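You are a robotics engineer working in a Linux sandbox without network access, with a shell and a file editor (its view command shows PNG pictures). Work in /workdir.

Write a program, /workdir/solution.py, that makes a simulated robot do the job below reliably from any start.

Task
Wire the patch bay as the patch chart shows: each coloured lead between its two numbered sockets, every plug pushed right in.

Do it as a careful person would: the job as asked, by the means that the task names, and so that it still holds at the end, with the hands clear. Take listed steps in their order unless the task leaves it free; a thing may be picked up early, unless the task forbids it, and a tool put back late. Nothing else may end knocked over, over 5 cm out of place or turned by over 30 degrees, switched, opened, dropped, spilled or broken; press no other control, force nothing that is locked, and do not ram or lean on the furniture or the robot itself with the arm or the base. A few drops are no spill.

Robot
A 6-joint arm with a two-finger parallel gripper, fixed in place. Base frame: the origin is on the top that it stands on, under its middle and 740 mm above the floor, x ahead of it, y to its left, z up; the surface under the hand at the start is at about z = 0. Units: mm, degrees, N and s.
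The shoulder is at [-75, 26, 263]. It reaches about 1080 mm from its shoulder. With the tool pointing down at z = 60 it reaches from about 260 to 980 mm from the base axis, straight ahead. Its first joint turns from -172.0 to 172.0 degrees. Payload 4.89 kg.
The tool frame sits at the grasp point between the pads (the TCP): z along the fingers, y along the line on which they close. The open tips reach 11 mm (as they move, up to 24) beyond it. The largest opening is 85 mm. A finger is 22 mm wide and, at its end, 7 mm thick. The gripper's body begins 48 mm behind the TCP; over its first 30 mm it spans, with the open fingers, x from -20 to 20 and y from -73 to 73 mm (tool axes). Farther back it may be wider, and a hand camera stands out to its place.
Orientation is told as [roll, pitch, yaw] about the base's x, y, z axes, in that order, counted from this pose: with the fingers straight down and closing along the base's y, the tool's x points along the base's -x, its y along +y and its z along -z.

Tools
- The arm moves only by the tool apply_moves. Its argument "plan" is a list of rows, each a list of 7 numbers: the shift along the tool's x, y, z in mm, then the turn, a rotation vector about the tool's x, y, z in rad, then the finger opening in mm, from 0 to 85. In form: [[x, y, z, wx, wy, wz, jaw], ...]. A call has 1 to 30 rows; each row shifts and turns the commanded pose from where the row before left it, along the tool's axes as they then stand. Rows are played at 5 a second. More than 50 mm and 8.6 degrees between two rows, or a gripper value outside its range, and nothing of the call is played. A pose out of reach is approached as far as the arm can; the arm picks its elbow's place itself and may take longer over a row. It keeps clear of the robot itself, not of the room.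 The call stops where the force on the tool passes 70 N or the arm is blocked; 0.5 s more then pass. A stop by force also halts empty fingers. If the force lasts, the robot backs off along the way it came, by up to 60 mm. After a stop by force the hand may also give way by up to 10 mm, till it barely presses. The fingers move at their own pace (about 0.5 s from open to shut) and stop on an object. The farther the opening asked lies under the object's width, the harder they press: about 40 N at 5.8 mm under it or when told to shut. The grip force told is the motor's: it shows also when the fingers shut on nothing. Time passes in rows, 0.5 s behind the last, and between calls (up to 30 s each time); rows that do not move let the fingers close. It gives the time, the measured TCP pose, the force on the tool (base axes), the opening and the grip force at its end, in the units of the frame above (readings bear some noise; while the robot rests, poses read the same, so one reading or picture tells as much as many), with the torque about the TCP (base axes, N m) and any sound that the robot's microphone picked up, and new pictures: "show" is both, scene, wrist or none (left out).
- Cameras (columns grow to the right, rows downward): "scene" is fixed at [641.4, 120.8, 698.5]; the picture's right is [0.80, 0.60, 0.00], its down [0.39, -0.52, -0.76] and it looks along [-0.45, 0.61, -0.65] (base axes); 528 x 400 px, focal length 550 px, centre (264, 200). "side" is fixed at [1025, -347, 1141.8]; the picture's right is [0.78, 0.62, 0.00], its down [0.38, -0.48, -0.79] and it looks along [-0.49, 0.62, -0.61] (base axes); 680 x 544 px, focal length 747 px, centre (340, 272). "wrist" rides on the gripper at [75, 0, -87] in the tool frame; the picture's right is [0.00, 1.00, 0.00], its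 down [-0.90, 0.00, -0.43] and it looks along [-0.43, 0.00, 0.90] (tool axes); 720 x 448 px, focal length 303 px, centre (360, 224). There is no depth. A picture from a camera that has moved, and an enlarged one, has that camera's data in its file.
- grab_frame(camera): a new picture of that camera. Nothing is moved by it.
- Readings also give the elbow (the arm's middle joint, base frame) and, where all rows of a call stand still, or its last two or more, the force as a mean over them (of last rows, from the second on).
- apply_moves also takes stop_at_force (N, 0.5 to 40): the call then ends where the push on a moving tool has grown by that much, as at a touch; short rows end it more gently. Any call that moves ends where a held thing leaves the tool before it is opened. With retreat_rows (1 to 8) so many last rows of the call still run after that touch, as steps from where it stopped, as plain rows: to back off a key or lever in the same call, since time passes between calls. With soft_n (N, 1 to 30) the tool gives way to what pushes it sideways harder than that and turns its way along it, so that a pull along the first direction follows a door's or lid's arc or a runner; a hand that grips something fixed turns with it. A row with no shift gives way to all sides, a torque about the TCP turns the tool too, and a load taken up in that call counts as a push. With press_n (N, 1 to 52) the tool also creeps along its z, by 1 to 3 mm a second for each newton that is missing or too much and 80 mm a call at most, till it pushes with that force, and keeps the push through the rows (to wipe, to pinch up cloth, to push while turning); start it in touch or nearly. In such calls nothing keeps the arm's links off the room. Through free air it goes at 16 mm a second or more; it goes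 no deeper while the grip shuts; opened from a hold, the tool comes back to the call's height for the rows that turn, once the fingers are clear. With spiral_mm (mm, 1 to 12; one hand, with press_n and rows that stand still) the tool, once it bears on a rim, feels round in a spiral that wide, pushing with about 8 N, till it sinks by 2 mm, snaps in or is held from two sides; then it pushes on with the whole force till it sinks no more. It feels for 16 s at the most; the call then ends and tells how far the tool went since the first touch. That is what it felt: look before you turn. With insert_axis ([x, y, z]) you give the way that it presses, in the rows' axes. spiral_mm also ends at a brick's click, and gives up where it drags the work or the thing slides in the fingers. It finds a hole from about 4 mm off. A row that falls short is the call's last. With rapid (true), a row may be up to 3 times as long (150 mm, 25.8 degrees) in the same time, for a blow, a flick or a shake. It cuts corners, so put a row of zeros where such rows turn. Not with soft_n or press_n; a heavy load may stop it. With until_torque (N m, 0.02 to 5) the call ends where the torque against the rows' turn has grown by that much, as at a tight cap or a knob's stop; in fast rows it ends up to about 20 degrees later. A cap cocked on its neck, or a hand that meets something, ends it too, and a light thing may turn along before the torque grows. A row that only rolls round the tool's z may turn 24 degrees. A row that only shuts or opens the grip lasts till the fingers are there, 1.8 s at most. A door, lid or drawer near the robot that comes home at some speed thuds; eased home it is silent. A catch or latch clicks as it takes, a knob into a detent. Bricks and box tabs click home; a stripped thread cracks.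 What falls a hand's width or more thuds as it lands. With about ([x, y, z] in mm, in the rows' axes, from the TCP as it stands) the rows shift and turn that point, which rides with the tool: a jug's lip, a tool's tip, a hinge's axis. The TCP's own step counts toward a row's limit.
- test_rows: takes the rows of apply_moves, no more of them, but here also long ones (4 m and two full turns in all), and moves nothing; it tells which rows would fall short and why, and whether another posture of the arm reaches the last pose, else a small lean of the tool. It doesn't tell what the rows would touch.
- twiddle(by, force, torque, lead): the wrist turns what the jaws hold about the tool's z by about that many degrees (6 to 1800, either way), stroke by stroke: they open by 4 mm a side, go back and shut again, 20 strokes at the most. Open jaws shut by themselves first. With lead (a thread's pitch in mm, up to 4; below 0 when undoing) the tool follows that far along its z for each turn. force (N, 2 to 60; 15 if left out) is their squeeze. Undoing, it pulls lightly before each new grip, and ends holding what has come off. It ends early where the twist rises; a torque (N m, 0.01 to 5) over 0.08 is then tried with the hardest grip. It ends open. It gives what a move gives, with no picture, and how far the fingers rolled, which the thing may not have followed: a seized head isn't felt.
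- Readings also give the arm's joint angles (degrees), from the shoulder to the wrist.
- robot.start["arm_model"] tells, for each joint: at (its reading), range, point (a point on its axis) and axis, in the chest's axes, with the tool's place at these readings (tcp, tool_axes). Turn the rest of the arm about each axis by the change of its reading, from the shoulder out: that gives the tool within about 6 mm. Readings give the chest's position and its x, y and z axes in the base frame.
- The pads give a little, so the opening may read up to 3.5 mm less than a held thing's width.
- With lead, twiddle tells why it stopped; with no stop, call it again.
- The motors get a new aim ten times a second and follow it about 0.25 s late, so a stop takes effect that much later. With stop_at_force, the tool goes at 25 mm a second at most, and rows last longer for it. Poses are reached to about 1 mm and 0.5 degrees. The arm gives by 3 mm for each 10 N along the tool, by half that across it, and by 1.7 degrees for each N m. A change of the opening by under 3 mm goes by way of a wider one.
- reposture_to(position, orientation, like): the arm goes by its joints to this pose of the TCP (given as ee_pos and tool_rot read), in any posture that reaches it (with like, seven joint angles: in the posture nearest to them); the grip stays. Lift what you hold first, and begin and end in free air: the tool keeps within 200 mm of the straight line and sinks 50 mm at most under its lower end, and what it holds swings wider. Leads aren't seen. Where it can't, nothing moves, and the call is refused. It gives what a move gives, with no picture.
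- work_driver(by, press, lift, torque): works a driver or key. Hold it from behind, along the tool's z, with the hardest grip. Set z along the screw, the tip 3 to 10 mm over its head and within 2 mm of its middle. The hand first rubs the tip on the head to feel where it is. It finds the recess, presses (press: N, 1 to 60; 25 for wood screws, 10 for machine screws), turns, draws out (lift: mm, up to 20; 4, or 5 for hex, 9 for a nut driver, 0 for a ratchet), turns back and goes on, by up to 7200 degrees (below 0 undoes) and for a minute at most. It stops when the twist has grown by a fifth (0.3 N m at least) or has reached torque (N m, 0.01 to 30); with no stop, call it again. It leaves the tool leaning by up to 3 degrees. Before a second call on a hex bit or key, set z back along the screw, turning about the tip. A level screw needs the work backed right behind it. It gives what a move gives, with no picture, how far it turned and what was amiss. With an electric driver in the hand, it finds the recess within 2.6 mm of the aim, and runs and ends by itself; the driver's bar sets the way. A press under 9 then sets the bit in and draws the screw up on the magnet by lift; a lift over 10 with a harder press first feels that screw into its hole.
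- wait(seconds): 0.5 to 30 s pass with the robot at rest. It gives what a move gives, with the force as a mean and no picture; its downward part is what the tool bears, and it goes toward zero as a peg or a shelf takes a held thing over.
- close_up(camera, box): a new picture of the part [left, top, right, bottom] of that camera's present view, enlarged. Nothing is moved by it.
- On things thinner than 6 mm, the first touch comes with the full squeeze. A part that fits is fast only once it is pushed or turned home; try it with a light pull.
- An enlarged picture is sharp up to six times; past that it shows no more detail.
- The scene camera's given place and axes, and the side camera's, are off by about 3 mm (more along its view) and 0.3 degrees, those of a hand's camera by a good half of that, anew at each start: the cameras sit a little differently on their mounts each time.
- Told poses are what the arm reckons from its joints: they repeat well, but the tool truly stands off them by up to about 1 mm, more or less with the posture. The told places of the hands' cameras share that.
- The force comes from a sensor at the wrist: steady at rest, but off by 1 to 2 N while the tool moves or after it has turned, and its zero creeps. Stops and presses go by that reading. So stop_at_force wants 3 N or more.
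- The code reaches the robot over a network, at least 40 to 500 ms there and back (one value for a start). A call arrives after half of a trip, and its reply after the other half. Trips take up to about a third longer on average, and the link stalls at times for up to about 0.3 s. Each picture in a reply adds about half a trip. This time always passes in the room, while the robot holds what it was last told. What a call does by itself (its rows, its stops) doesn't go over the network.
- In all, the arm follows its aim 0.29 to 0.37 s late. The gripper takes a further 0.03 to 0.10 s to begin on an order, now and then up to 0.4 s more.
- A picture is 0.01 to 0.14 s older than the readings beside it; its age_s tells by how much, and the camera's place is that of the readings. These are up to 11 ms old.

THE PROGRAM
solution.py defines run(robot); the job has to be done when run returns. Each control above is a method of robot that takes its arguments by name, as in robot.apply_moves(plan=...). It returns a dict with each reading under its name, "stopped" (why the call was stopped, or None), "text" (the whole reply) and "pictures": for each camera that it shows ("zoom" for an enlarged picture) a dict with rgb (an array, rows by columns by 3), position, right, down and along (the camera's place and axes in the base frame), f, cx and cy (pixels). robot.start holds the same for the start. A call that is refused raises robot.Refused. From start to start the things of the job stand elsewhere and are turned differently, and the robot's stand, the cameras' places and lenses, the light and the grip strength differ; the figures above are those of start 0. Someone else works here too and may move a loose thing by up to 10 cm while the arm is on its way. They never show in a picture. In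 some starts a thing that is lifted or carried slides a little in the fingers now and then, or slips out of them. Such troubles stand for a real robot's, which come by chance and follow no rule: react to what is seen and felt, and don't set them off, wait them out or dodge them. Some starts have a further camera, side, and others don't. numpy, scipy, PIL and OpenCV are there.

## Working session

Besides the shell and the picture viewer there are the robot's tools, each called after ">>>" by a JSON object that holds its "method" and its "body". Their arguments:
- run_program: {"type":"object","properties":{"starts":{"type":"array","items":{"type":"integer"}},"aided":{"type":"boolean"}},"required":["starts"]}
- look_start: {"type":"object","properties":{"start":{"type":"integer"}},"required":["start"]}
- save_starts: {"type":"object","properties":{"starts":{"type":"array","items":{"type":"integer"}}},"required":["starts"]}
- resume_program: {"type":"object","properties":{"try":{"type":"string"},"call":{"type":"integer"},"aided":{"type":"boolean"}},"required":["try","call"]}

Start 0 reads:
time: 0.0
ee_pos: [41.9, 608.9, 344.0]
tool_rot: [-0.1, 0.0, 0.0]
contact_force: [0.0, 0.0, 0.0]
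moment: [0.0, 0.0, 0.0]
width: 85.2
grip_force: 0.0
joint angles: [79.0, 15.3, 0.0, 87.5, 102.7, 90.0, 79.0]
elbow: [74.8, 112.1, 673.0]
chest position: [-0.0, -0.0, 263.0]
chest axes: [[1.0, -0.0002, 0.0], [0.0002, 1.0, 0.0], [0.0, 0.0, 1.0]]
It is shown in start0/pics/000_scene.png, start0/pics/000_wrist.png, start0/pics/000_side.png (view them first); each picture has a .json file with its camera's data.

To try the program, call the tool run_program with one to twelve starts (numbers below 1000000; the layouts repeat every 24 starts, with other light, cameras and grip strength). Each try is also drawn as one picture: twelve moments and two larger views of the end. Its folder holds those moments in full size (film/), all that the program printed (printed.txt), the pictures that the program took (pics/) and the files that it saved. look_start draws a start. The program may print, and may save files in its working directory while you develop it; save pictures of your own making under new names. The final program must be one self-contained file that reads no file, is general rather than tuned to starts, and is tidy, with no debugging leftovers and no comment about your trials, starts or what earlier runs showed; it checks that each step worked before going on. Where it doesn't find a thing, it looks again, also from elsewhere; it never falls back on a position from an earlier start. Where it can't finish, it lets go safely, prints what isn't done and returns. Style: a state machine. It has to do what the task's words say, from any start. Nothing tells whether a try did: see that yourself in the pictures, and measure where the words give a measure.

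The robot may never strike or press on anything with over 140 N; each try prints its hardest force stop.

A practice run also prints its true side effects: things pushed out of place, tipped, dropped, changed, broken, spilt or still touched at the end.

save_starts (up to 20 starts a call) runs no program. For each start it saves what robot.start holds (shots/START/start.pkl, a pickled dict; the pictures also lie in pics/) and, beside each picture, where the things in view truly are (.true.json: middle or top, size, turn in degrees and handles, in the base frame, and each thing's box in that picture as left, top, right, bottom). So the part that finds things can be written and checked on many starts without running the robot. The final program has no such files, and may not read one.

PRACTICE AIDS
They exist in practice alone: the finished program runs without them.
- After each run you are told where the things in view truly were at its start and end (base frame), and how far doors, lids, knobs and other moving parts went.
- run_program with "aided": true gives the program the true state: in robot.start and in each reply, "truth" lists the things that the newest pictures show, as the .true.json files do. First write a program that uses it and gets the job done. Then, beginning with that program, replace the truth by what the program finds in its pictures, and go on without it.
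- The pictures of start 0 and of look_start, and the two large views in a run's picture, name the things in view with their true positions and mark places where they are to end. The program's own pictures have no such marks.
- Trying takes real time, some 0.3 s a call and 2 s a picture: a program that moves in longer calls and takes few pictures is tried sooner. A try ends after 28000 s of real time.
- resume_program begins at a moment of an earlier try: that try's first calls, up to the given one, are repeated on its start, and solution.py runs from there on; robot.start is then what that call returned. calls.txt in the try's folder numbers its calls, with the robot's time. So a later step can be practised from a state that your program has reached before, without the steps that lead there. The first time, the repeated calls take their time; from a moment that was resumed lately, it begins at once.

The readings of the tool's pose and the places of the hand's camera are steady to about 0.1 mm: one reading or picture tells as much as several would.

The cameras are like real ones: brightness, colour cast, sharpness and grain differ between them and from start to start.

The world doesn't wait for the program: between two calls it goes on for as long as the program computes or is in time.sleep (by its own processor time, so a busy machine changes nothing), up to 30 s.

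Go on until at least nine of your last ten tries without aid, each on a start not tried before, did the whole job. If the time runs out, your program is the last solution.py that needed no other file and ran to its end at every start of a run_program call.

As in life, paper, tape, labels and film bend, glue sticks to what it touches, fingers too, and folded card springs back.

```bash
cd /workdir; ls -laR . | head -50; cat start0/pics/*.json; nproc; python3 -c "import cv2, scipy, numpy; print(cv2.__version__, scipy.__version__, numpy.__version__)"
```

```text
.:
total 16
drwxr-xr-x  4 agent agent 4096 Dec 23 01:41 .
drwxr-xr-x 22 root  root  4096 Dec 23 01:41 ..
drwxr-xr-x  2 agent agent 4096 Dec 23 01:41 pics
drwxr-xr-x  3 agent agent 4096 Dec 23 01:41 start0

./pics:
total 8
drwxr-xr-x 2 agent agent 4096 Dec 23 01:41 .
drwxr-xr-x 4 agent agent 4096 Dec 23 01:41 ..

./start0:
total 12
drwxr-xr-x 3 agent agent 4096 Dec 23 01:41 .
drwxr-xr-x 4 agent agent 4096 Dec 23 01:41 ..
drwxr-xr-x 2 agent agent 4096 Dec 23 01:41 pics

./start0/pics:
total 1204
drwxr-xr-x 2 agent agent   4096 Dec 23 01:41 .
drwxr-xr-x 3 agent agent   4096 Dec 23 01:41 ..
-rw-r--r-- 1 agent agent    194 Jan  1  1970 000_scene.json
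-rw-r--r-- 1 agent agent 298995 Jan  1  1970 000_scene.png
-rw-r--r-- 1 agent agent    196 Jan  1  1970 000_side.json
-rw-r--r-- 1 agent agent 448062 Jan  1  1970 000_side.png
-rw-r--r-- 1 agent agent    194 Jan  1  1970 000_wrist.json
-rw-r--r-- 1 agent agent 459514 Jan  1  1970 000_wrist.png
{"position": [641.4, 120.8, 698.5], "right": [0.8031, 0.5959, 0.0], "down": [0.3874, -0.5222, -0.7598], "along": [-0.4527, 0.6102, -0.6502], "f": 549.5, "cx": 264.0, "cy": 200.0, "age_s": 0.045}{"position": [1025.0, -347.0, 1141.8], "right": [0.7826, 0.6225, 0.0], "down": [0.3827, -0.4811, -0.7887], "along": [-0.491, 0.6173, -0.6147], "f": 747.3, "cx": 340.0, "cy": 272.0, "age_s": 0.032}{"position": [-32.5, 609.3, 431.4], "right": [-0.0002, 1.0, -0.0025], "down": [0.9026, 0.0014, 0.4304], "along": [0.4304, -0.0022, -0.9026], "f": 303.2, "cx": 360.0, "cy": 224.0, "age_s": 0.028}2
4.12.0 1.16.1 2.3.5
```

View /workdir/start0/pics/000_scene.png

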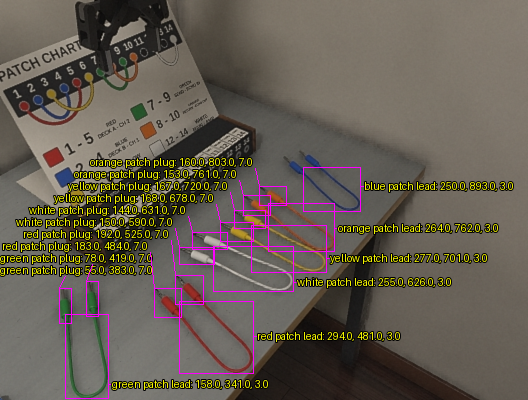

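View /workdir/start0/pics/000_wrist.png

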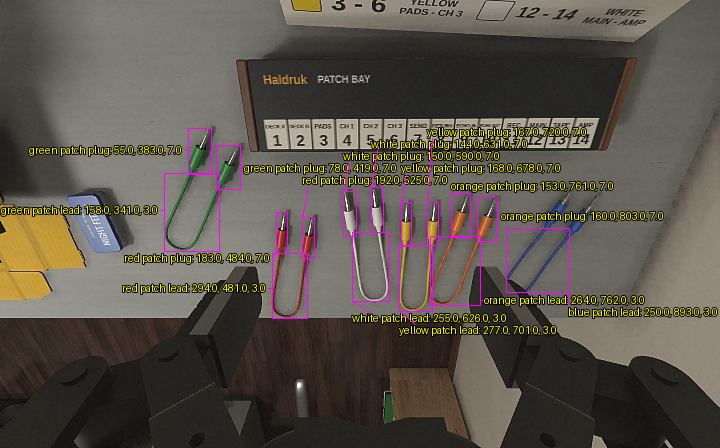

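View /workdir/start0/pics/000_side.png

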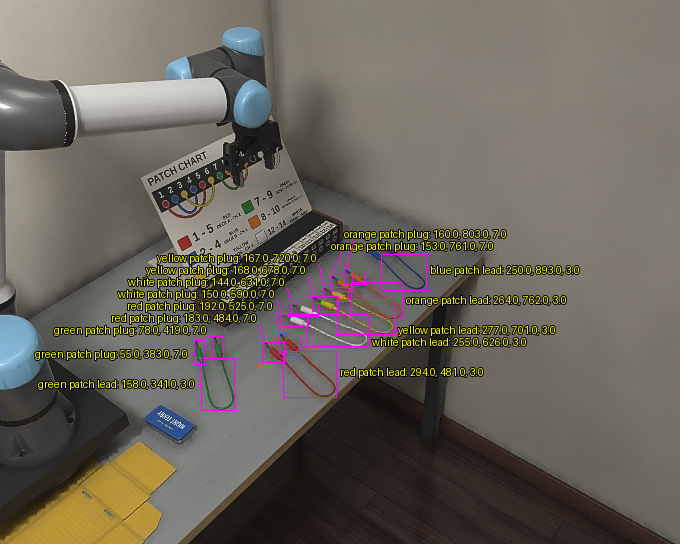

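>>> {"method": "save_starts", "body": {"starts": [0,1,2,3,4,5,6,7,8,9,10,11,12,13,14,15,16,17,18,19]}}

```text
shots/0: start.pkl, pics/000_scene.true.json, pics/000_wrist.true.json, pics/000_side.true.json
shots/1: start.pkl, pics/000_scene.true.json, pics/000_wrist.true.json, pics/000_side.true.json
shots/2: start.pkl, pics/000_scene.true.json, pics/000_wrist.true.json, pics/000_side.true.json
shots/3: start.pkl, pics/000_scene.true.json, pics/000_wrist.true.json, pics/000_side.true.json
shots/4: start.pkl, pics/000_scene.true.json, pics/000_wrist.true.json, pics/000_side.true.json
shots/5: start.pkl, pics/000_scene.true.json, pics/000_wrist.true.json, pics/000_side.true.json
shots/6: start.pkl, pics/000_scene.true.json, pics/000_wrist.true.json, pics/000_side.true.json
shots/7: start.pkl, pics/000_scene.true.json, pics/000_wrist.true.json, pics/000_side.true.json
shots/8: start.pkl, pics/000_scene.true.json, pics/000_wrist.true.json, pics/000_side.true.json
shots/9: start.pkl, pics/000_scene.true.json, pics/000_wrist.true.json, pics/000_side.true.json
shots/10: start.pkl, pics/000_scene.true.json, pics/000_wrist.true.json, pics/000_side.true.json
shots/11: start.pkl, pics/000_scene.true.json, pics/000_wrist.true.json, pics/000_side.true.json
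shots/12: start.pkl, pics/000_scene.true.json, pics/000_wrist.true.json, pics/000_side.true.json
shots/13: start.pkl, pics/000_scene.true.json, pics/000_wrist.true.json, pics/000_side.true.json
shots/14: start.pkl, pics/000_scene.true.json, pics/000_wrist.true.json, pics/000_side.true.json
shots/15: start.pkl, pics/000_scene.true.json, pics/000_wrist.true.json, pics/000_side.true.json
shots/16: start.pkl, pics/000_scene.true.json, pics/000_wrist.true.json, pics/000_side.true.json
shots/17: start.pkl, pics/000_scene.true.json, pics/000_wrist.true.json, pics/000_side.true.json
shots/18: start.pkl, pics/000_scene.true.json, pics/000_wrist.true.json, pics/000_side.true.json
shots/19: start.pkl, pics/000_scene.true.json, pics/000_wrist.true.json, pics/000_side.true.json
```

>>> {"method": "save_starts", "body": {"starts": [20,21,22,23,24,25,26,27,28,29,30,31]}}

```text
shots/20: start.pkl, pics/000_scene.true.json, pics/000_wrist.true.json, pics/000_side.true.json
shots/21: start.pkl, pics/000_scene.true.json, pics/000_wrist.true.json, pics/000_side.true.json
shots/22: start.pkl, pics/000_scene.true.json, pics/000_wrist.true.json, pics/000_side.true.json
shots/23: start.pkl, pics/000_scene.true.json, pics/000_wrist.true.json, pics/000_side.true.json
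shots/24: start.pkl, pics/000_scene.true.json, pics/000_wrist.true.json, pics/000_side.true.json
shots/25: start.pkl, pics/000_scene.true.json, pics/000_wrist.true.json, pics/000_side.true.json
shots/26: start.pkl, pics/000_scene.true.json, pics/000_wrist.true.json, pics/000_side.true.json
shots/27: start.pkl, pics/000_scene.true.json, pics/000_wrist.true.json, pics/000_side.true.json
shots/28: start.pkl, pics/000_scene.true.json, pics/000_wrist.true.json, pics/000_side.true.json
shots/29: start.pkl, pics/000_scene.true.json, pics/000_wrist.true.json, pics/000_side.true.json
shots/30: start.pkl, pics/000_scene.true.json, pics/000_wrist.true.json, pics/000_side.true.json
shots/31: start.pkl, pics/000_scene.true.json, pics/000_wrist.true.json, pics/000_side.true.json
```

```bash
cd /workdir; ls shots/0 shots/0/pics; cat shots/0/pics/*.true.json; python3 -c "
import pickle
d=pickle.load(open('shots/0/start.pkl','rb'))
for k,v in d.items():
    if k!='pictures': print(k,':',v)
for k,v in d['pictures'].items(): print(k,{a:(b if a!='rgb' else b.shape) for a,b in v.items()})
"
```

```text
shots/0:
pics
start.pkl

shots/0/pics:
000_scene.json
000_scene.png
000_scene.true.json
000_side.json
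000_side.png
000_side.true.json
000_wrist.json
000_wrist.png
000_wrist.true.json
{"time_s": 0.0, "things": [{"name": "green patch lead", "centre": [158.0, 341.0, 3.0], "corners": [[217.0, 321.0, 2.0], [108.0, 399.0, 7.0], [85.0, 364.0, 7.0], [201.0, 296.0, 2.0]], "top_z": 7.0, "box": [65, 314, 108, 398]}, {"name": "green patch plug", "centre": [55.0, 383.0, 7.0], "size": [14.0, 14.0, 70.0], "yaw": 57.0, "tilt": 90, "foot_top_z": [0.0, 14.0], "box": [59, 288, 71, 323]}, {"name": "green patch plug", "centre": [78.0, 419.0, 7.0], "size": [14.0, 14.0, 70.0], "yaw": 57.0, "tilt": 90, "foot_top_z": [0.0, 14.0], "box": [86, 281, 98, 316]}, {"name": "red patch lead", "centre": [294.0, 481.0, 3.0], "corners": [[356.0, 482.0, 2.0], [227.0, 518.0, 7.0], [218.0, 477.0, 7.0], [350.0, 454.0, 2.0]], "top_z": 7.0, "box": [179, 301, 253, 373]}, {"name": "red patch plug", "centre": [183.0, 484.0, 7.0], "size": [14.0, 14.0, 70.0], "yaw": 77.0, "tilt": 90, "foot_top_z": [0.0, 14.0], "box": [154, 288, 181, 317]}, {"name": "red patch plug", "centre": [192.0, 525.0, 7.0], "size": [14.0, 14.0, 70.0], "yaw": 77.0, "tilt": 90, "foot_top_z": [0.0, 14.0], "box": [175, 275, 203, 304]}, {"name": "white patch lead", "centre": [255.0, 626.0, 3.0], "corners": [[317.0, 620.0, 2.0], [313.0, 649.0, 2.0], [180.0, 636.0, 7.0], [186.0, 595.0, 7.0]], "top_z": 7.0, "box": [213, 246, 293, 291]}, {"name": "white patch plug", "centre": [150.0, 590.0, 7.0], "size": [14.0, 14.0, 70.0], "yaw": 98.0, "tilt": 90, "foot_top_z": [0.0, 14.0], "box": [179, 247, 214, 264]}, {"name": "white patch plug", "centre": [144.0, 631.0, 7.0], "size": [14.0, 14.0, 70.0], "yaw": 98.0, "tilt": 90, "foot_top_z": [0.0, 14.0], "box": [192, 232, 227, 249]}, {"name": "yellow patch lead", "centre": [277.0, 701.0, 3.0], "corners": [[338.0, 688.0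, 2.0], [337.0, 717.0, 2.0], [203.0, 721.0, 7.0], [204.0, 679.0, 7.0]], "top_z": 7.0, "box": [251, 225, 326, 272]}, {"name": "yellow patch plug", "centre": [168.0, 678.0, 7.0], "size": [14.0, 14.0, 70.0], "yaw": 91.0, "tilt": 90, "foot_top_z": [0.0, 14.0], "box": [220, 222, 253, 241]}, {"name": "yellow patch plug", "centre": [167.0, 720.0, 7.0], "size": [14.0, 14.0, 70.0], "yaw": 91.0, "tilt": 90, "foot_top_z": [0.0, 14.0], "box": [234, 210, 265, 228]}, {"name": "orange patch lead", "centre": [264.0, 762.0, 3.0], "corners": [[326.0, 765.0, 2.0], [196.0, 796.0, 7.0], [188.0, 755.0, 7.0], [321.0, 737.0, 2.0]], "top_z": 7.0, "box": [268, 203, 334, 251]}, {"name": "orange patch plug", "centre": [153.0, 761.0, 7.0], "size": [14.0, 14.0, 70.0], "yaw": 80.0, "tilt": 90, "foot_top_z": [0.0, 14.0], "box": [243, 195, 270, 215]}, {"name": "orange patch plug", "centre": [160.0, 803.0, 7.0], "size": [14.0, 14.0, 70.0], "yaw": 80.0, "tilt": 90, "foot_top_z": [0.0, 14.0], "box": [259, 186, 286, 205]}, {"name": "blue patch lead", "centre": [250.0, 893.0, 3.0], "corners": [[312.0, 886.0, 2.0], [189.0, 937.0, 7.0], [174.0, 898.0, 7.0], [302.0, 859.0, 2.0]], "top_z": 7.0, "box": [303, 167, 360, 211]}]}{"time_s": 0.0, "things": [{"name": "green patch lead", "centre": [158.0, 341.0, 3.0], "corners": [[217.0, 321.0, 2.0], [108.0, 399.0, 7.0], [85.0, 364.0, 7.0], [201.0, 296.0, 2.0]], "top_z": 7.0, "box": [201, 358, 234, 410]}, {"name": "green patch plug", "centre": [55.0, 383.0, 7.0], "size": [14.0, 14.0, 70.0], "yaw": 57.0, "tilt": 90, "foot_top_z": [0.0, 14.0], "box": [194, 340, 204, 364]}, {"name": "green patch plug", "centre": [78.0, 419.0, 7.0], "size": [14.0, 14.0, 70.0], "yaw": 57.0, "tilt": 90, "foot_top_z": [0.0, 14.0], "box": [213, 336, 223, 359]}, {"name": "red patch lead", "centre":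 [294.0, 481.0, 3.0], "corners": [[356.0, 482.0, 2.0], [227.0, 518.0, 7.0], [218.0, 477.0, 7.0], [350.0, 454.0, 2.0]], "top_z": 7.0, "box": [283, 351, 336, 397]}, {"name": "red patch plug", "centre": [183.0, 484.0, 7.0], "size": [14.0, 14.0, 70.0], "yaw": 77.0, "tilt": 90, "foot_top_z": [0.0, 14.0], "box": [263, 342, 284, 362]}, {"name": "red patch plug", "centre": [192.0, 525.0, 7.0], "size": [14.0, 14.0, 70.0], "yaw": 77.0, "tilt": 90, "foot_top_z": [0.0, 14.0], "box": [279, 333, 300, 353]}, {"name": "white patch lead", "centre": [255.0, 626.0, 3.0], "corners": [[317.0, 620.0, 2.0], [313.0, 649.0, 2.0], [180.0, 636.0, 7.0], [186.0, 595.0, 7.0]], "top_z": 7.0, "box": [307, 314, 368, 346]}, {"name": "white patch plug", "centre": [150.0, 590.0, 7.0], "size": [14.0, 14.0, 70.0], "yaw": 98.0, "tilt": 90, "foot_top_z": [0.0, 14.0], "box": [281, 314, 308, 326]}, {"name": "white patch plug", "centre": [144.0, 631.0, 7.0], "size": [14.0, 14.0, 70.0], "yaw": 98.0, "tilt": 90, "foot_top_z": [0.0, 14.0], "box": [291, 303, 318, 316]}, {"name": "yellow patch lead", "centre": [277.0, 701.0, 3.0], "corners": [[338.0, 688.0, 2.0], [337.0, 717.0, 2.0], [203.0, 721.0, 7.0], [204.0, 679.0, 7.0]], "top_z": 7.0, "box": [337, 299, 394, 334]}, {"name": "yellow patch plug", "centre": [168.0, 678.0, 7.0], "size": [14.0, 14.0, 70.0], "yaw": 91.0, "tilt": 90, "foot_top_z": [0.0, 14.0], "box": [312, 296, 338, 311]}, {"name": "yellow patch plug", "centre": [167.0, 720.0, 7.0], "size": [14.0, 14.0, 70.0], "yaw": 91.0, "tilt": 90, "foot_top_z": [0.0, 14.0], "box": [323, 287, 348, 301]}, {"name": "orange patch lead", "centre": [264.0, 762.0, 3.0], "corners": [[326.0, 765.0, 2.0], [196.0, 796.0, 7.0], [188.0, 755.0, 7.0], [321.0, 737.0, 2.0]], "top_z": 7.0, "box": [351, 282, 402, 319]}, {"name": "orange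 patch plug", "centre": [153.0, 761.0, 7.0], "size": [14.0, 14.0, 70.0], "yaw": 80.0, "tilt": 90, "foot_top_z": [0.0, 14.0], "box": [331, 275, 352, 291]}, {"name": "orange patch plug", "centre": [160.0, 803.0, 7.0], "size": [14.0, 14.0, 70.0], "yaw": 80.0, "tilt": 90, "foot_top_z": [0.0, 14.0], "box": [344, 269, 365, 284]}, {"name": "blue patch lead", "centre": [250.0, 893.0, 3.0], "corners": [[312.0, 886.0, 2.0], [189.0, 937.0, 7.0], [174.0, 898.0, 7.0], [302.0, 859.0, 2.0]], "top_z": 7.0, "box": [381, 254, 426, 290]}]}{"time_s": 0.0, "things": [{"name": "green patch lead", "centre": [158.0, 341.0, 3.0], "corners": [[217.0, 321.0, 2.0], [108.0, 399.0, 7.0], [85.0, 364.0, 7.0], [201.0, 296.0, 2.0]], "top_z": 7.0, "box": [164, 173, 219, 251]}, {"name": "green patch plug", "centre": [55.0, 383.0, 7.0], "size": [14.0, 14.0, 70.0], "yaw": 57.0, "tilt": 90, "foot_top_z": [0.0, 14.0], "box": [188, 128, 211, 174]}, {"name": "green patch plug", "centre": [78.0, 419.0, 7.0], "size": [14.0, 14.0, 70.0], "yaw": 57.0, "tilt": 90, "foot_top_z": [0.0, 14.0], "box": [216, 145, 240, 189]}, {"name": "red patch lead", "centre": [294.0, 481.0, 3.0], "corners": [[356.0, 482.0, 2.0], [227.0, 518.0, 7.0], [218.0, 477.0, 7.0], [350.0, 454.0, 2.0]], "top_z": 7.0, "box": [272, 253, 307, 318]}, {"name": "red patch plug", "centre": [183.0, 484.0, 7.0], "size": [14.0, 14.0, 70.0], "yaw": 77.0, "tilt": 90, "foot_top_z": [0.0, 14.0], "box": [276, 212, 287, 253]}, {"name": "red patch plug", "centre": [192.0, 525.0, 7.0], "size": [14.0, 14.0, 70.0], "yaw": 77.0, "tilt": 90, "foot_top_z": [0.0, 14.0], "box": [302, 217, 314, 258]}, {"name": "white patch lead", "centre": [255.0, 626.0, 3.0], "corners": [[317.0, 620.0, 2.0], [313.0, 649.0, 2.0], [180.0, 636.0, 7.0], [186.0, 595.0, 7.0]], "top_z": 7.0, "box":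 [352, 232, 389, 301]}, {"name": "white patch plug", "centre": [150.0, 590.0, 7.0], "size": [14.0, 14.0, 70.0], "yaw": 98.0, "tilt": 90, "foot_top_z": [0.0, 14.0], "box": [343, 191, 356, 236]}, {"name": "white patch plug", "centre": [144.0, 631.0, 7.0], "size": [14.0, 14.0, 70.0], "yaw": 98.0, "tilt": 90, "foot_top_z": [0.0, 14.0], "box": [371, 187, 383, 232]}, {"name": "yellow patch lead", "centre": [277.0, 701.0, 3.0], "corners": [[338.0, 688.0, 2.0], [337.0, 717.0, 2.0], [203.0, 721.0, 7.0], [204.0, 679.0, 7.0]], "top_z": 7.0, "box": [399, 245, 432, 311]}, {"name": "yellow patch plug", "centre": [168.0, 678.0, 7.0], "size": [14.0, 14.0, 70.0], "yaw": 91.0, "tilt": 90, "foot_top_z": [0.0, 14.0], "box": [401, 202, 411, 246]}, {"name": "yellow patch plug", "centre": [167.0, 720.0, 7.0], "size": [14.0, 14.0, 70.0], "yaw": 91.0, "tilt": 90, "foot_top_z": [0.0, 14.0], "box": [427, 202, 438, 245]}, {"name": "orange patch lead", "centre": [264.0, 762.0, 3.0], "corners": [[326.0, 765.0, 2.0], [196.0, 796.0, 7.0], [188.0, 755.0, 7.0], [321.0, 737.0, 2.0]], "top_z": 7.0, "box": [430, 236, 480, 305]}, {"name": "orange patch plug", "centre": [153.0, 761.0, 7.0], "size": [14.0, 14.0, 70.0], "yaw": 80.0, "tilt": 90, "foot_top_z": [0.0, 14.0], "box": [451, 193, 470, 237]}, {"name": "orange patch plug", "centre": [160.0, 803.0, 7.0], "size": [14.0, 14.0, 70.0], "yaw": 80.0, "tilt": 90, "foot_top_z": [0.0, 14.0], "box": [477, 197, 497, 241]}, {"name": "blue patch lead", "centre": [250.0, 893.0, 3.0], "corners": [[312.0, 886.0, 2.0], [189.0, 937.0, 7.0], [174.0, 898.0, 7.0], [302.0, 859.0, 2.0]], "top_z": 7.0, "box": [506, 228, 569, 292]}]}stopped : None
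text : time: 0.0
ee_pos: [41.9, 608.9, 344.0]
tool_rot: [-0.1, 0.0, 0.0]
contact_force: [0.0, 0.0, 0.0]
moment: [0.0, 0.0, 0.0]
width: 85.2
grip_force: 0.0
joint angles: [79.0, 15.3, 0.0, 87.5, 102.7, 90.0, 79.0]
elbow: [74.8, 112.1, 673.0]
chest position: [-0.0, -0.0, 263.0]
chest axes: [[1.0, -0.0002, 0.0], [0.0002, 1.0, 0.0], [0.0, 0.0, 1.0]]
time : 0.0
ee_pos : [41.9, 608.9, 344.0]
tool_rot : [-0.1, 0.0, 0.0]
contact_force : [0.0, 0.0, 0.0]
moment : [0.0, 0.0, 0.0]
width : 85.2
grip_force : 0.0
joint angles : [79.0, 15.3, 0.0, 87.5, 102.7, 90.0, 79.0]
elbow : [74.8, 112.1, 673.0]
chest position : [-0.0, -0.0, 263.0]
chest axes : [[1.0, -0.0002, 0.0], [0.0002, 1.0, 0.0], [0.0, 0.0, 1.0]]
arm_model : {'at': [79.01, 15.34, 0.0, 87.45, 102.68, 90.0, 78.99], 'range': [[-170.0, 170.0], [-95.0, 112.0], [0.0, 0.0], [2.0, 164.0], [-66.0, 273.0], [-170.0, 170.0], [-175.0, 175.0]], 'point': [[60.0, 0.0, 0.0], [-75.5, 26.3, 0.0], [-75.5, 26.3, 0.0], [74.6, 111.7, 409.9], [147.5, 486.9, 323.1], [22.8, 511.2, 323.1], [41.8, 609.1, 222.9]], 'axis': [[0.0, 0.0, 1.0], [-0.9816, 0.1907, 0.0], [0.0, 0.0, 0.0], [-0.9816, 0.1907, 0.0], [0.9816, -0.1907, 0.0], [-0.1907, -0.9816, 0.002], [-0.0004, -0.0019, -1.0]], 'slides': [False, False, False, False, False, False, False], 'tcp': [41.8, 608.8, 80.9], 'tool_axes': [[-1.0, -0.0003, 0.0004], [-0.0003, 1.0, -0.0019], [-0.0004, -0.0019, -1.0]]}
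scene {'position': array([641.4, 120.8, 698.5]), 'right': array([0.8031, 0.5959, 0.    ]), 'down': array([ 0.3874, -0.5222, -0.7598]), 'along': array([-0.4527,  0.6102, -0.6502]), 'f': 549.5, 'cx': 264.0, 'cy': 200.0, 'age_s': 0.045, 'rgb': (400, 528, 3)}
wrist {'position': array([-32.5, 609.3, 431.4]), 'right': array([-2.0e-04,  1.0e+00, -2.5e-03]), 'down': array([0.9026, 0.0014, 0.4304]), 'along': array([ 0.4304, -0.0022, -0.9026]), 'f': 303.2, 'cx': 360.0, 'cy': 224.0, 'age_s': 0.028, 'rgb': (448, 720, 3)}
side {'position': array([1025. , -347. , 1141.8]), 'right': array([0.7826, 0.6225, 0.    ]), 'down': array([ 0.3827, -0.4811, -0.7887]), 'along': array([-0.491 ,  0.6173, -0.6147]), 'f': 747.3, 'cx': 340.0, 'cy': 272.0, 'age_s': 0.032, 'rgb': (544, 680, 3)}
```

```bash
cd /workdir; mkdir -p tmp; cat > mont.py <<'E'
import sys,cv2,numpy as np
def mont(files,out,cols=2,scale=1):
    ims=[cv2.imread(f) if isinstance(f,str) else f for f in files]
    ims=[cv2.resize(i,None,fx=scale,fy=scale,interpolation=cv2.INTER_CUBIC if scale>1 else cv2.INTER_AREA) for i in ims]
    h=max(i.shape[0] for i in ims);w=max(i.shape[1] for i in ims)
    rows=(len(ims)+cols-1)//cols
    M=np.zeros((rows*h,cols*w,3),np.uint8)
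    for k,i in enumerate(ims):
        M[k//cols*h:k//cols*h+i.shape[0],k%cols*w:k%cols*w+i.shape[1]]=i
    cv2.imwrite(out,M)
if __name__=='__main__':
    mont(sys.argv[4:],sys.argv[1],int(sys.argv[2]),float(sys.argv[3]))
E
for a in 0 1 2 3; do f=""; for i in 0 1 2 3 4 5; do f="$f shots/$((a*6+i))/pics/000_wrist.png"; done; python3 mont.py tmp/w$a.png 2 1 $f; done
for a in 0 1; do f=""; for i in 0 1 2 3 4 5 6 7 8 9 10 11; do f="$f shots/$((a*12+i))/pics/000_scene.png"; done; python3 mont.py tmp/s$a.png 3 1 $f; done
python3 -c "
import pickle,json
for i in range(32):
    d=pickle.load(open(f'shots/{i}/start.pkl','rb'))
    names=set()
    for c in d['pictures']:
        for t in json.load(open(f'shots/{i}/pics/000_{c}.true.json'))['things']: names.add(t['name'].replace(' patch',''))
    print(i,d['ee_pos'],d['tool_rot'],d['joint angles'],d['chest position'],list(d['pictures']),d['pictures']['scene']['position'],d['pictures']['wrist']['f'],d['pictures']['wrist']['rgb'].shape, [n for n in names if 'plug' not in n])
"
```

```text
0 [41.9, 608.9, 344.0] [-0.1, 0.0, 0.0] [79.0, 15.3, 0.0, 87.5, 102.7, 90.0, 79.0] [-0.0, -0.0, 263.0] ['scene', 'wrist', 'side'] [641.4 120.8 698.5] 303.2 (448, 720, 3) ['green lead', 'orange lead', 'blue lead', 'white lead', 'yellow lead', 'red lead']
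1 [-140.9, 494.2, 320.3] [0.1, 0.1, 0.2] [97.6, 5.9, 0.0, 102.5, 108.5, 89.9, 97.3] [-0.0, 0.1, 263.1] ['scene', 'wrist', 'side'] [949.  -17.9 773.6] 303.2 (448, 720, 3) ['green lead', 'orange lead', 'blue lead', 'white lead', 'yellow lead', 'red lead']
2 [442.3, 30.7, 311.6] [0.0, -0.1, 0.0] [-15.9, -15.6, 0.0, 123.3, 107.7, 90.0, -15.9] [0.1, -0.1, 262.9] ['scene', 'wrist', 'side'] [ -357.6 -1042.   1181. ] 303.2 (448, 720, 3) ['green lead', 'orange lead', 'blue lead', 'white lead', 'yellow lead', 'red lead']
3 [126.3, 603.0, 332.7] [-0.1, -0.1, -0.1] [71.0, 15.4, 0.0, 89.2, 104.5, 90.1, 71.1] [0.1, -0.2, 263.0] ['scene', 'wrist', 'side'] [667.3 131.9 617.4] 303.2 (448, 720, 3) ['green lead', 'orange lead', 'blue lead', 'white lead', 'yellow lead', 'red lead']
4 [412.4, -367.1, 320.3] [-0.1, 0.0, -0.1] [-61.4, 2.6, 0.0, 106.1, 108.7, 90.1, -61.4] [-0.1, 0.0, 262.9] ['scene', 'wrist', 'side'] [-162.6 -591.9  430.7] 303.2 (448, 720, 3) ['green lead', 'orange lead', 'blue lead', 'white lead', 'yellow lead', 'red lead']
5 [34.4, 460.8, 271.5] [0.1, 0.0, 0.1] [76.3, -1.3, 0.0, 117.7, 116.5, 90.0, 76.2] [-0.0, -0.0, 263.0] ['scene', 'wrist', 'side'] [699.8 150.5 634.7] 303.2 (448, 720, 3) ['green lead', 'orange lead', 'blue lead', 'white lead', 'yellow lead', 'red lead']
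6 [319.6, -509.9, 302.5] [0.0, 0.0, 0.1] [-76.6, 11.9, 0.0, 98.1, 110.1, 90.0, -76.6] [0.0, 0.0, 263.1] ['scene', 'wrist', 'side'] [ -276.6 -1058.5   427.3] 303.2 (448, 720, 3) ['green lead', 'orange lead', 'blue lead', 'white lead', 'yellow lead', 'red lead']
7 [580.5, -21.7, 271.1] [0.0, 0.0, 0.0] [-17.3, 6.9, 0.0, 109.0, 115.9, 90.0, -17.3] [-0.1, -0.0, 263.1] ['scene', 'wrist', 'side'] [-177.8 -570.4  360.2] 303.2 (448, 720, 3) ['green lead', 'orange lead', 'blue lead', 'white lead', 'yellow lead', 'red lead']
8 [605.9, 187.7, 322.1] [0.0, -0.1, 0.0] [5.6, 11.7, 0.0, 95.3, 107.1, 90.0, 5.5] [-0.1, 0.0, 263.2] ['scene', 'wrist', 'side'] [ -55.7 -698.4  419.5] 303.2 (448, 720, 3) ['green lead', 'orange lead', 'blue lead', 'white lead', 'yellow lead', 'red lead']
9 [423.0, 442.5, 351.9] [0.0, 0.0, 0.0] [37.1, 10.1, 0.0, 92.8, 102.9, 90.0, 37.2] [0.0, -0.0, 263.0] ['scene', 'wrist', 'side'] [1060.8 -349.3 1032.7] 303.2 (448, 720, 3) ['green lead', 'orange lead', 'blue lead', 'white lead', 'yellow lead', 'red lead']
10 [435.2, -209.4, 332.7] [-0.2, 0.0, 0.0] [-47.2, -9.3, 0.0, 115.3, 106.1, 90.1, -47.2] [0.1, 0.1, 262.9] ['scene', 'wrist', 'side'] [ 159.1 -617.9  788.5] 303.2 (448, 720, 3) ['green lead', 'orange lead', 'blue lead', 'white lead', 'yellow lead', 'red lead']
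11 [86.1, 599.7, 341.2] [-0.1, 0.1, 0.0] [74.6, 14.2, 0.0, 89.3, 103.4, 89.9, 74.6] [0.0, 0.2, 263.0] ['scene', 'wrist', 'side'] [639.2  13.9 493.7] 303.2 (448, 720, 3) ['green lead', 'orange lead', 'blue lead', 'white lead', 'yellow lead', 'red lead']
12 [421.7, -484.8, 333.2] [-0.1, 0.0, 0.0] [-66.1, 15.0, 0.0, 89.5, 104.6, 90.0, -66.0] [-0.0, -0.1, 263.2] ['scene', 'wrist', 'side'] [-429.1 -797.5  373.4] 303.2 (448, 720, 3) ['green lead', 'orange lead', 'blue lead', 'white lead', 'yellow lead', 'red lead']
13 [-170.5, 576.3, 283.4] [-0.1, 0.1, 0.0] [99.3, 19.2, 0.0, 91.6, 110.7, 89.9, 99.3] [0.0, 0.1, 263.1] ['scene', 'wrist', 'side'] [648.6 132.7 698.1] 303.2 (448, 720, 3) ['green lead', 'orange lead', 'blue lead', 'white lead', 'yellow lead', 'red lead']
14 [81.5, 435.3, 344.1] [0.0, 0.0, 0.0] [69.3, -8.8, 0.0, 113.1, 104.3, 90.0, 69.2] [0.1, 0.0, 263.3] ['scene', 'wrist', 'side'] [654.6  83.5 694.7] 303.2 (448, 720, 3) ['green lead', 'orange lead', 'blue lead', 'white lead', 'yellow lead', 'red lead']
15 [285.8, 336.7, 361.9] [-0.1, 0.0, 0.0] [36.9, -14.0, 0.0, 114.5, 100.5, 90.1, 36.9] [-0.0, 0.2, 262.9] ['scene', 'wrist', 'side'] [ 595.6 -183.   367.9] 303.2 (448, 720, 3) ['green lead', 'orange lead', 'blue lead', 'white lead', 'yellow lead', 'red lead']
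16 [96.4, 452.3, 371.1] [0.0, 0.0, 0.0] [68.2, -7.0, 0.0, 107.5, 100.5, 90.0, 68.2] [0.1, -0.1, 263.1] ['scene', 'wrist', 'side'] [699.5 169.7 626.2] 303.2 (448, 720, 3) ['green lead', 'orange lead', 'blue lead', 'white lead', 'yellow lead', 'red lead']
17 [90.5, 481.9, 364.0] [0.0, 0.0, 0.0] [70.3, -2.7, 0.0, 104.7, 102.0, 90.0, 70.3] [-0.0, 0.0, 262.9] ['scene', 'wrist', 'side'] [630.5 -57.3 314.4] 303.2 (448, 720, 3) ['green lead', 'orange lead', 'blue lead', 'white lead', 'yellow lead', 'red lead']
18 [-239.9, 555.7, 349.7] [0.0, 0.0, -0.1] [106.1, 18.1, 0.0, 82.9, 101.1, 90.0, 106.2] [-0.0, -0.0, 262.9] ['scene', 'wrist', 'side'] [ 882.5 -175.9  833.3] 303.2 (448, 720, 3) ['green lead', 'orange lead', 'blue lead', 'white lead', 'yellow lead', 'red lead']
19 [412.8, 419.5, 305.8] [0.0, 0.0, 0.0] [35.8, 8.6, 0.0, 101.6, 110.2, 90.0, 35.8] [-0.1, -0.2, 263.1] ['scene', 'wrist', 'side'] [601.8 -19.8 543.6] 303.2 (448, 720, 3) ['green lead', 'orange lead', 'blue lead', 'white lead', 'yellow lead', 'red lead']
20 [641.9, -12.9, 276.7] [0.0, 0.0, 0.0] [-14.6, 14.5, 0.0, 98.9, 113.4, 90.0, -14.6] [0.0, 0.2, 263.0] ['scene', 'wrist', 'side'] [ -21.  -588.8  645.2] 303.2 (448, 720, 3) ['green lead', 'orange lead', 'blue lead', 'white lead', 'yellow lead', 'red lead']
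21 [-83.2, 466.7, 329.7] [0.0, 0.0, -0.1] [91.2, -0.7, 0.0, 108.0, 107.3, 90.0, 91.2] [0.2, 0.0, 263.1] ['scene', 'wrist', 'side'] [ 953.8 -267.1  501.9] 303.2 (448, 720, 3) ['green lead', 'orange lead', 'blue lead', 'white lead', 'yellow lead', 'red lead']
22 [243.6, 371.6, 310.1] [0.0, 0.0, 0.0] [44.8, -10.6, 0.0, 119.8, 109.2, 90.0, 44.8] [0.0, 0.1, 263.0] ['scene', 'wrist', 'side'] [652.9 147.1 664.6] 303.2 (448, 720, 3) ['green lead', 'orange lead', 'blue lead', 'white lead', 'yellow lead', 'red lead']
23 [71.4, 517.7, 346.1] [0.0, 0.0, 0.0] [73.8, 2.9, 0.0, 101.8, 104.7, 90.0, 73.7] [-0.0, -0.0, 262.9] ['scene', 'wrist', 'side'] [629.5 972.3 860.9] 303.2 (448, 720, 3) ['green lead', 'orange lead', 'blue lead', 'white lead', 'yellow lead', 'red lead']
24 [-92.0, 503.1, 310.4] [-0.1, -0.1, 0.0] [92.1, 5.4, 0.0, 104.5, 109.8, 90.1, 92.1] [-0.1, 0.0, 263.0] ['scene', 'wrist', 'side'] [583.4  30.1 639.5] 303.2 (448, 720, 3) ['green lead', 'orange lead', 'blue lead', 'white lead', 'yellow lead', 'red lead']
25 [71.4, 573.1, 327.4] [0.0, 0.0, 0.0] [75.4, 11.0, 0.0, 95.4, 106.4, 90.0, 75.4] [0.2, -0.0, 262.9] ['scene', 'wrist', 'side'] [642.6 282.9 802. ] 303.2 (448, 720, 3) ['green lead', 'orange lead', 'blue lead', 'white lead', 'yellow lead', 'red lead']
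26 [548.0, -64.7, 297.0] [-0.1, -0.1, 0.1] [-23.3, 1.4, 0.0, 110.9, 112.5, 90.0, -23.4] [0.0, 0.1, 263.3] ['scene', 'wrist', 'side'] [ -52.8 -743.6  349.1] 303.2 (448, 720, 3) ['green lead', 'orange lead', 'blue lead', 'white lead', 'yellow lead', 'red lead']
27 [-125.0, 520.5, 273.2] [0.0, 0.1, -0.1] [95.5, 10.9, 0.0, 104.1, 115.0, 89.9, 95.6] [-0.1, -0.2, 263.1] ['scene', 'wrist', 'side'] [ 836.5 -122.   796.9] 303.2 (448, 720, 3) ['green lead', 'orange lead', 'blue lead', 'white lead', 'yellow lead', 'red lead']
28 [295.9, -398.1, 286.4] [0.0, -0.1, 0.2] [-76.3, -2.1, 0.0, 116.0, 113.9, 89.9, -76.5] [-0.0, -0.1, 262.9] ['scene', 'wrist', 'side'] [-507.7 -715.   419.6] 303.2 (448, 720, 3) ['green lead', 'orange lead', 'blue lead', 'white lead', 'yellow lead', 'red lead']
29 [38.5, 557.5, 309.0] [0.1, 0.0, 0.0] [78.3, 9.7, 0.0, 99.8, 109.6, 90.0, 78.3] [0.1, -0.1, 263.0] ['scene', 'wrist', 'side'] [ 367.4  669.9 1033.2] 303.2 (448, 720, 3) ['green lead', 'orange lead', 'blue lead', 'white lead', 'yellow lead', 'red lead']
30 [255.2, -422.1, 273.3] [0.0, 0.0, 0.0] [-81.9, -0.9, 0.0, 117.0, 116.2, 90.0, -81.9] [-0.1, -0.0, 263.1] ['scene', 'wrist', 'side'] [-149.6 -639.8  410.7] 303.2 (448, 720, 3) ['green lead', 'orange lead', 'blue lead', 'white lead', 'yellow lead', 'red lead']
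31 [442.2, -126.5, 367.0] [0.1, -0.1, -0.2] [-37.8, -14.6, 0.0, 114.2, 99.6, 89.9, -37.6] [0.1, -0.1, 263.0] ['scene', 'wrist', 'side'] [ 870.  -304.1 1002.9] 303.2 (448, 720, 3) ['green lead', 'orange lead', 'blue lead', 'white lead', 'yellow lead', 'red lead']
```

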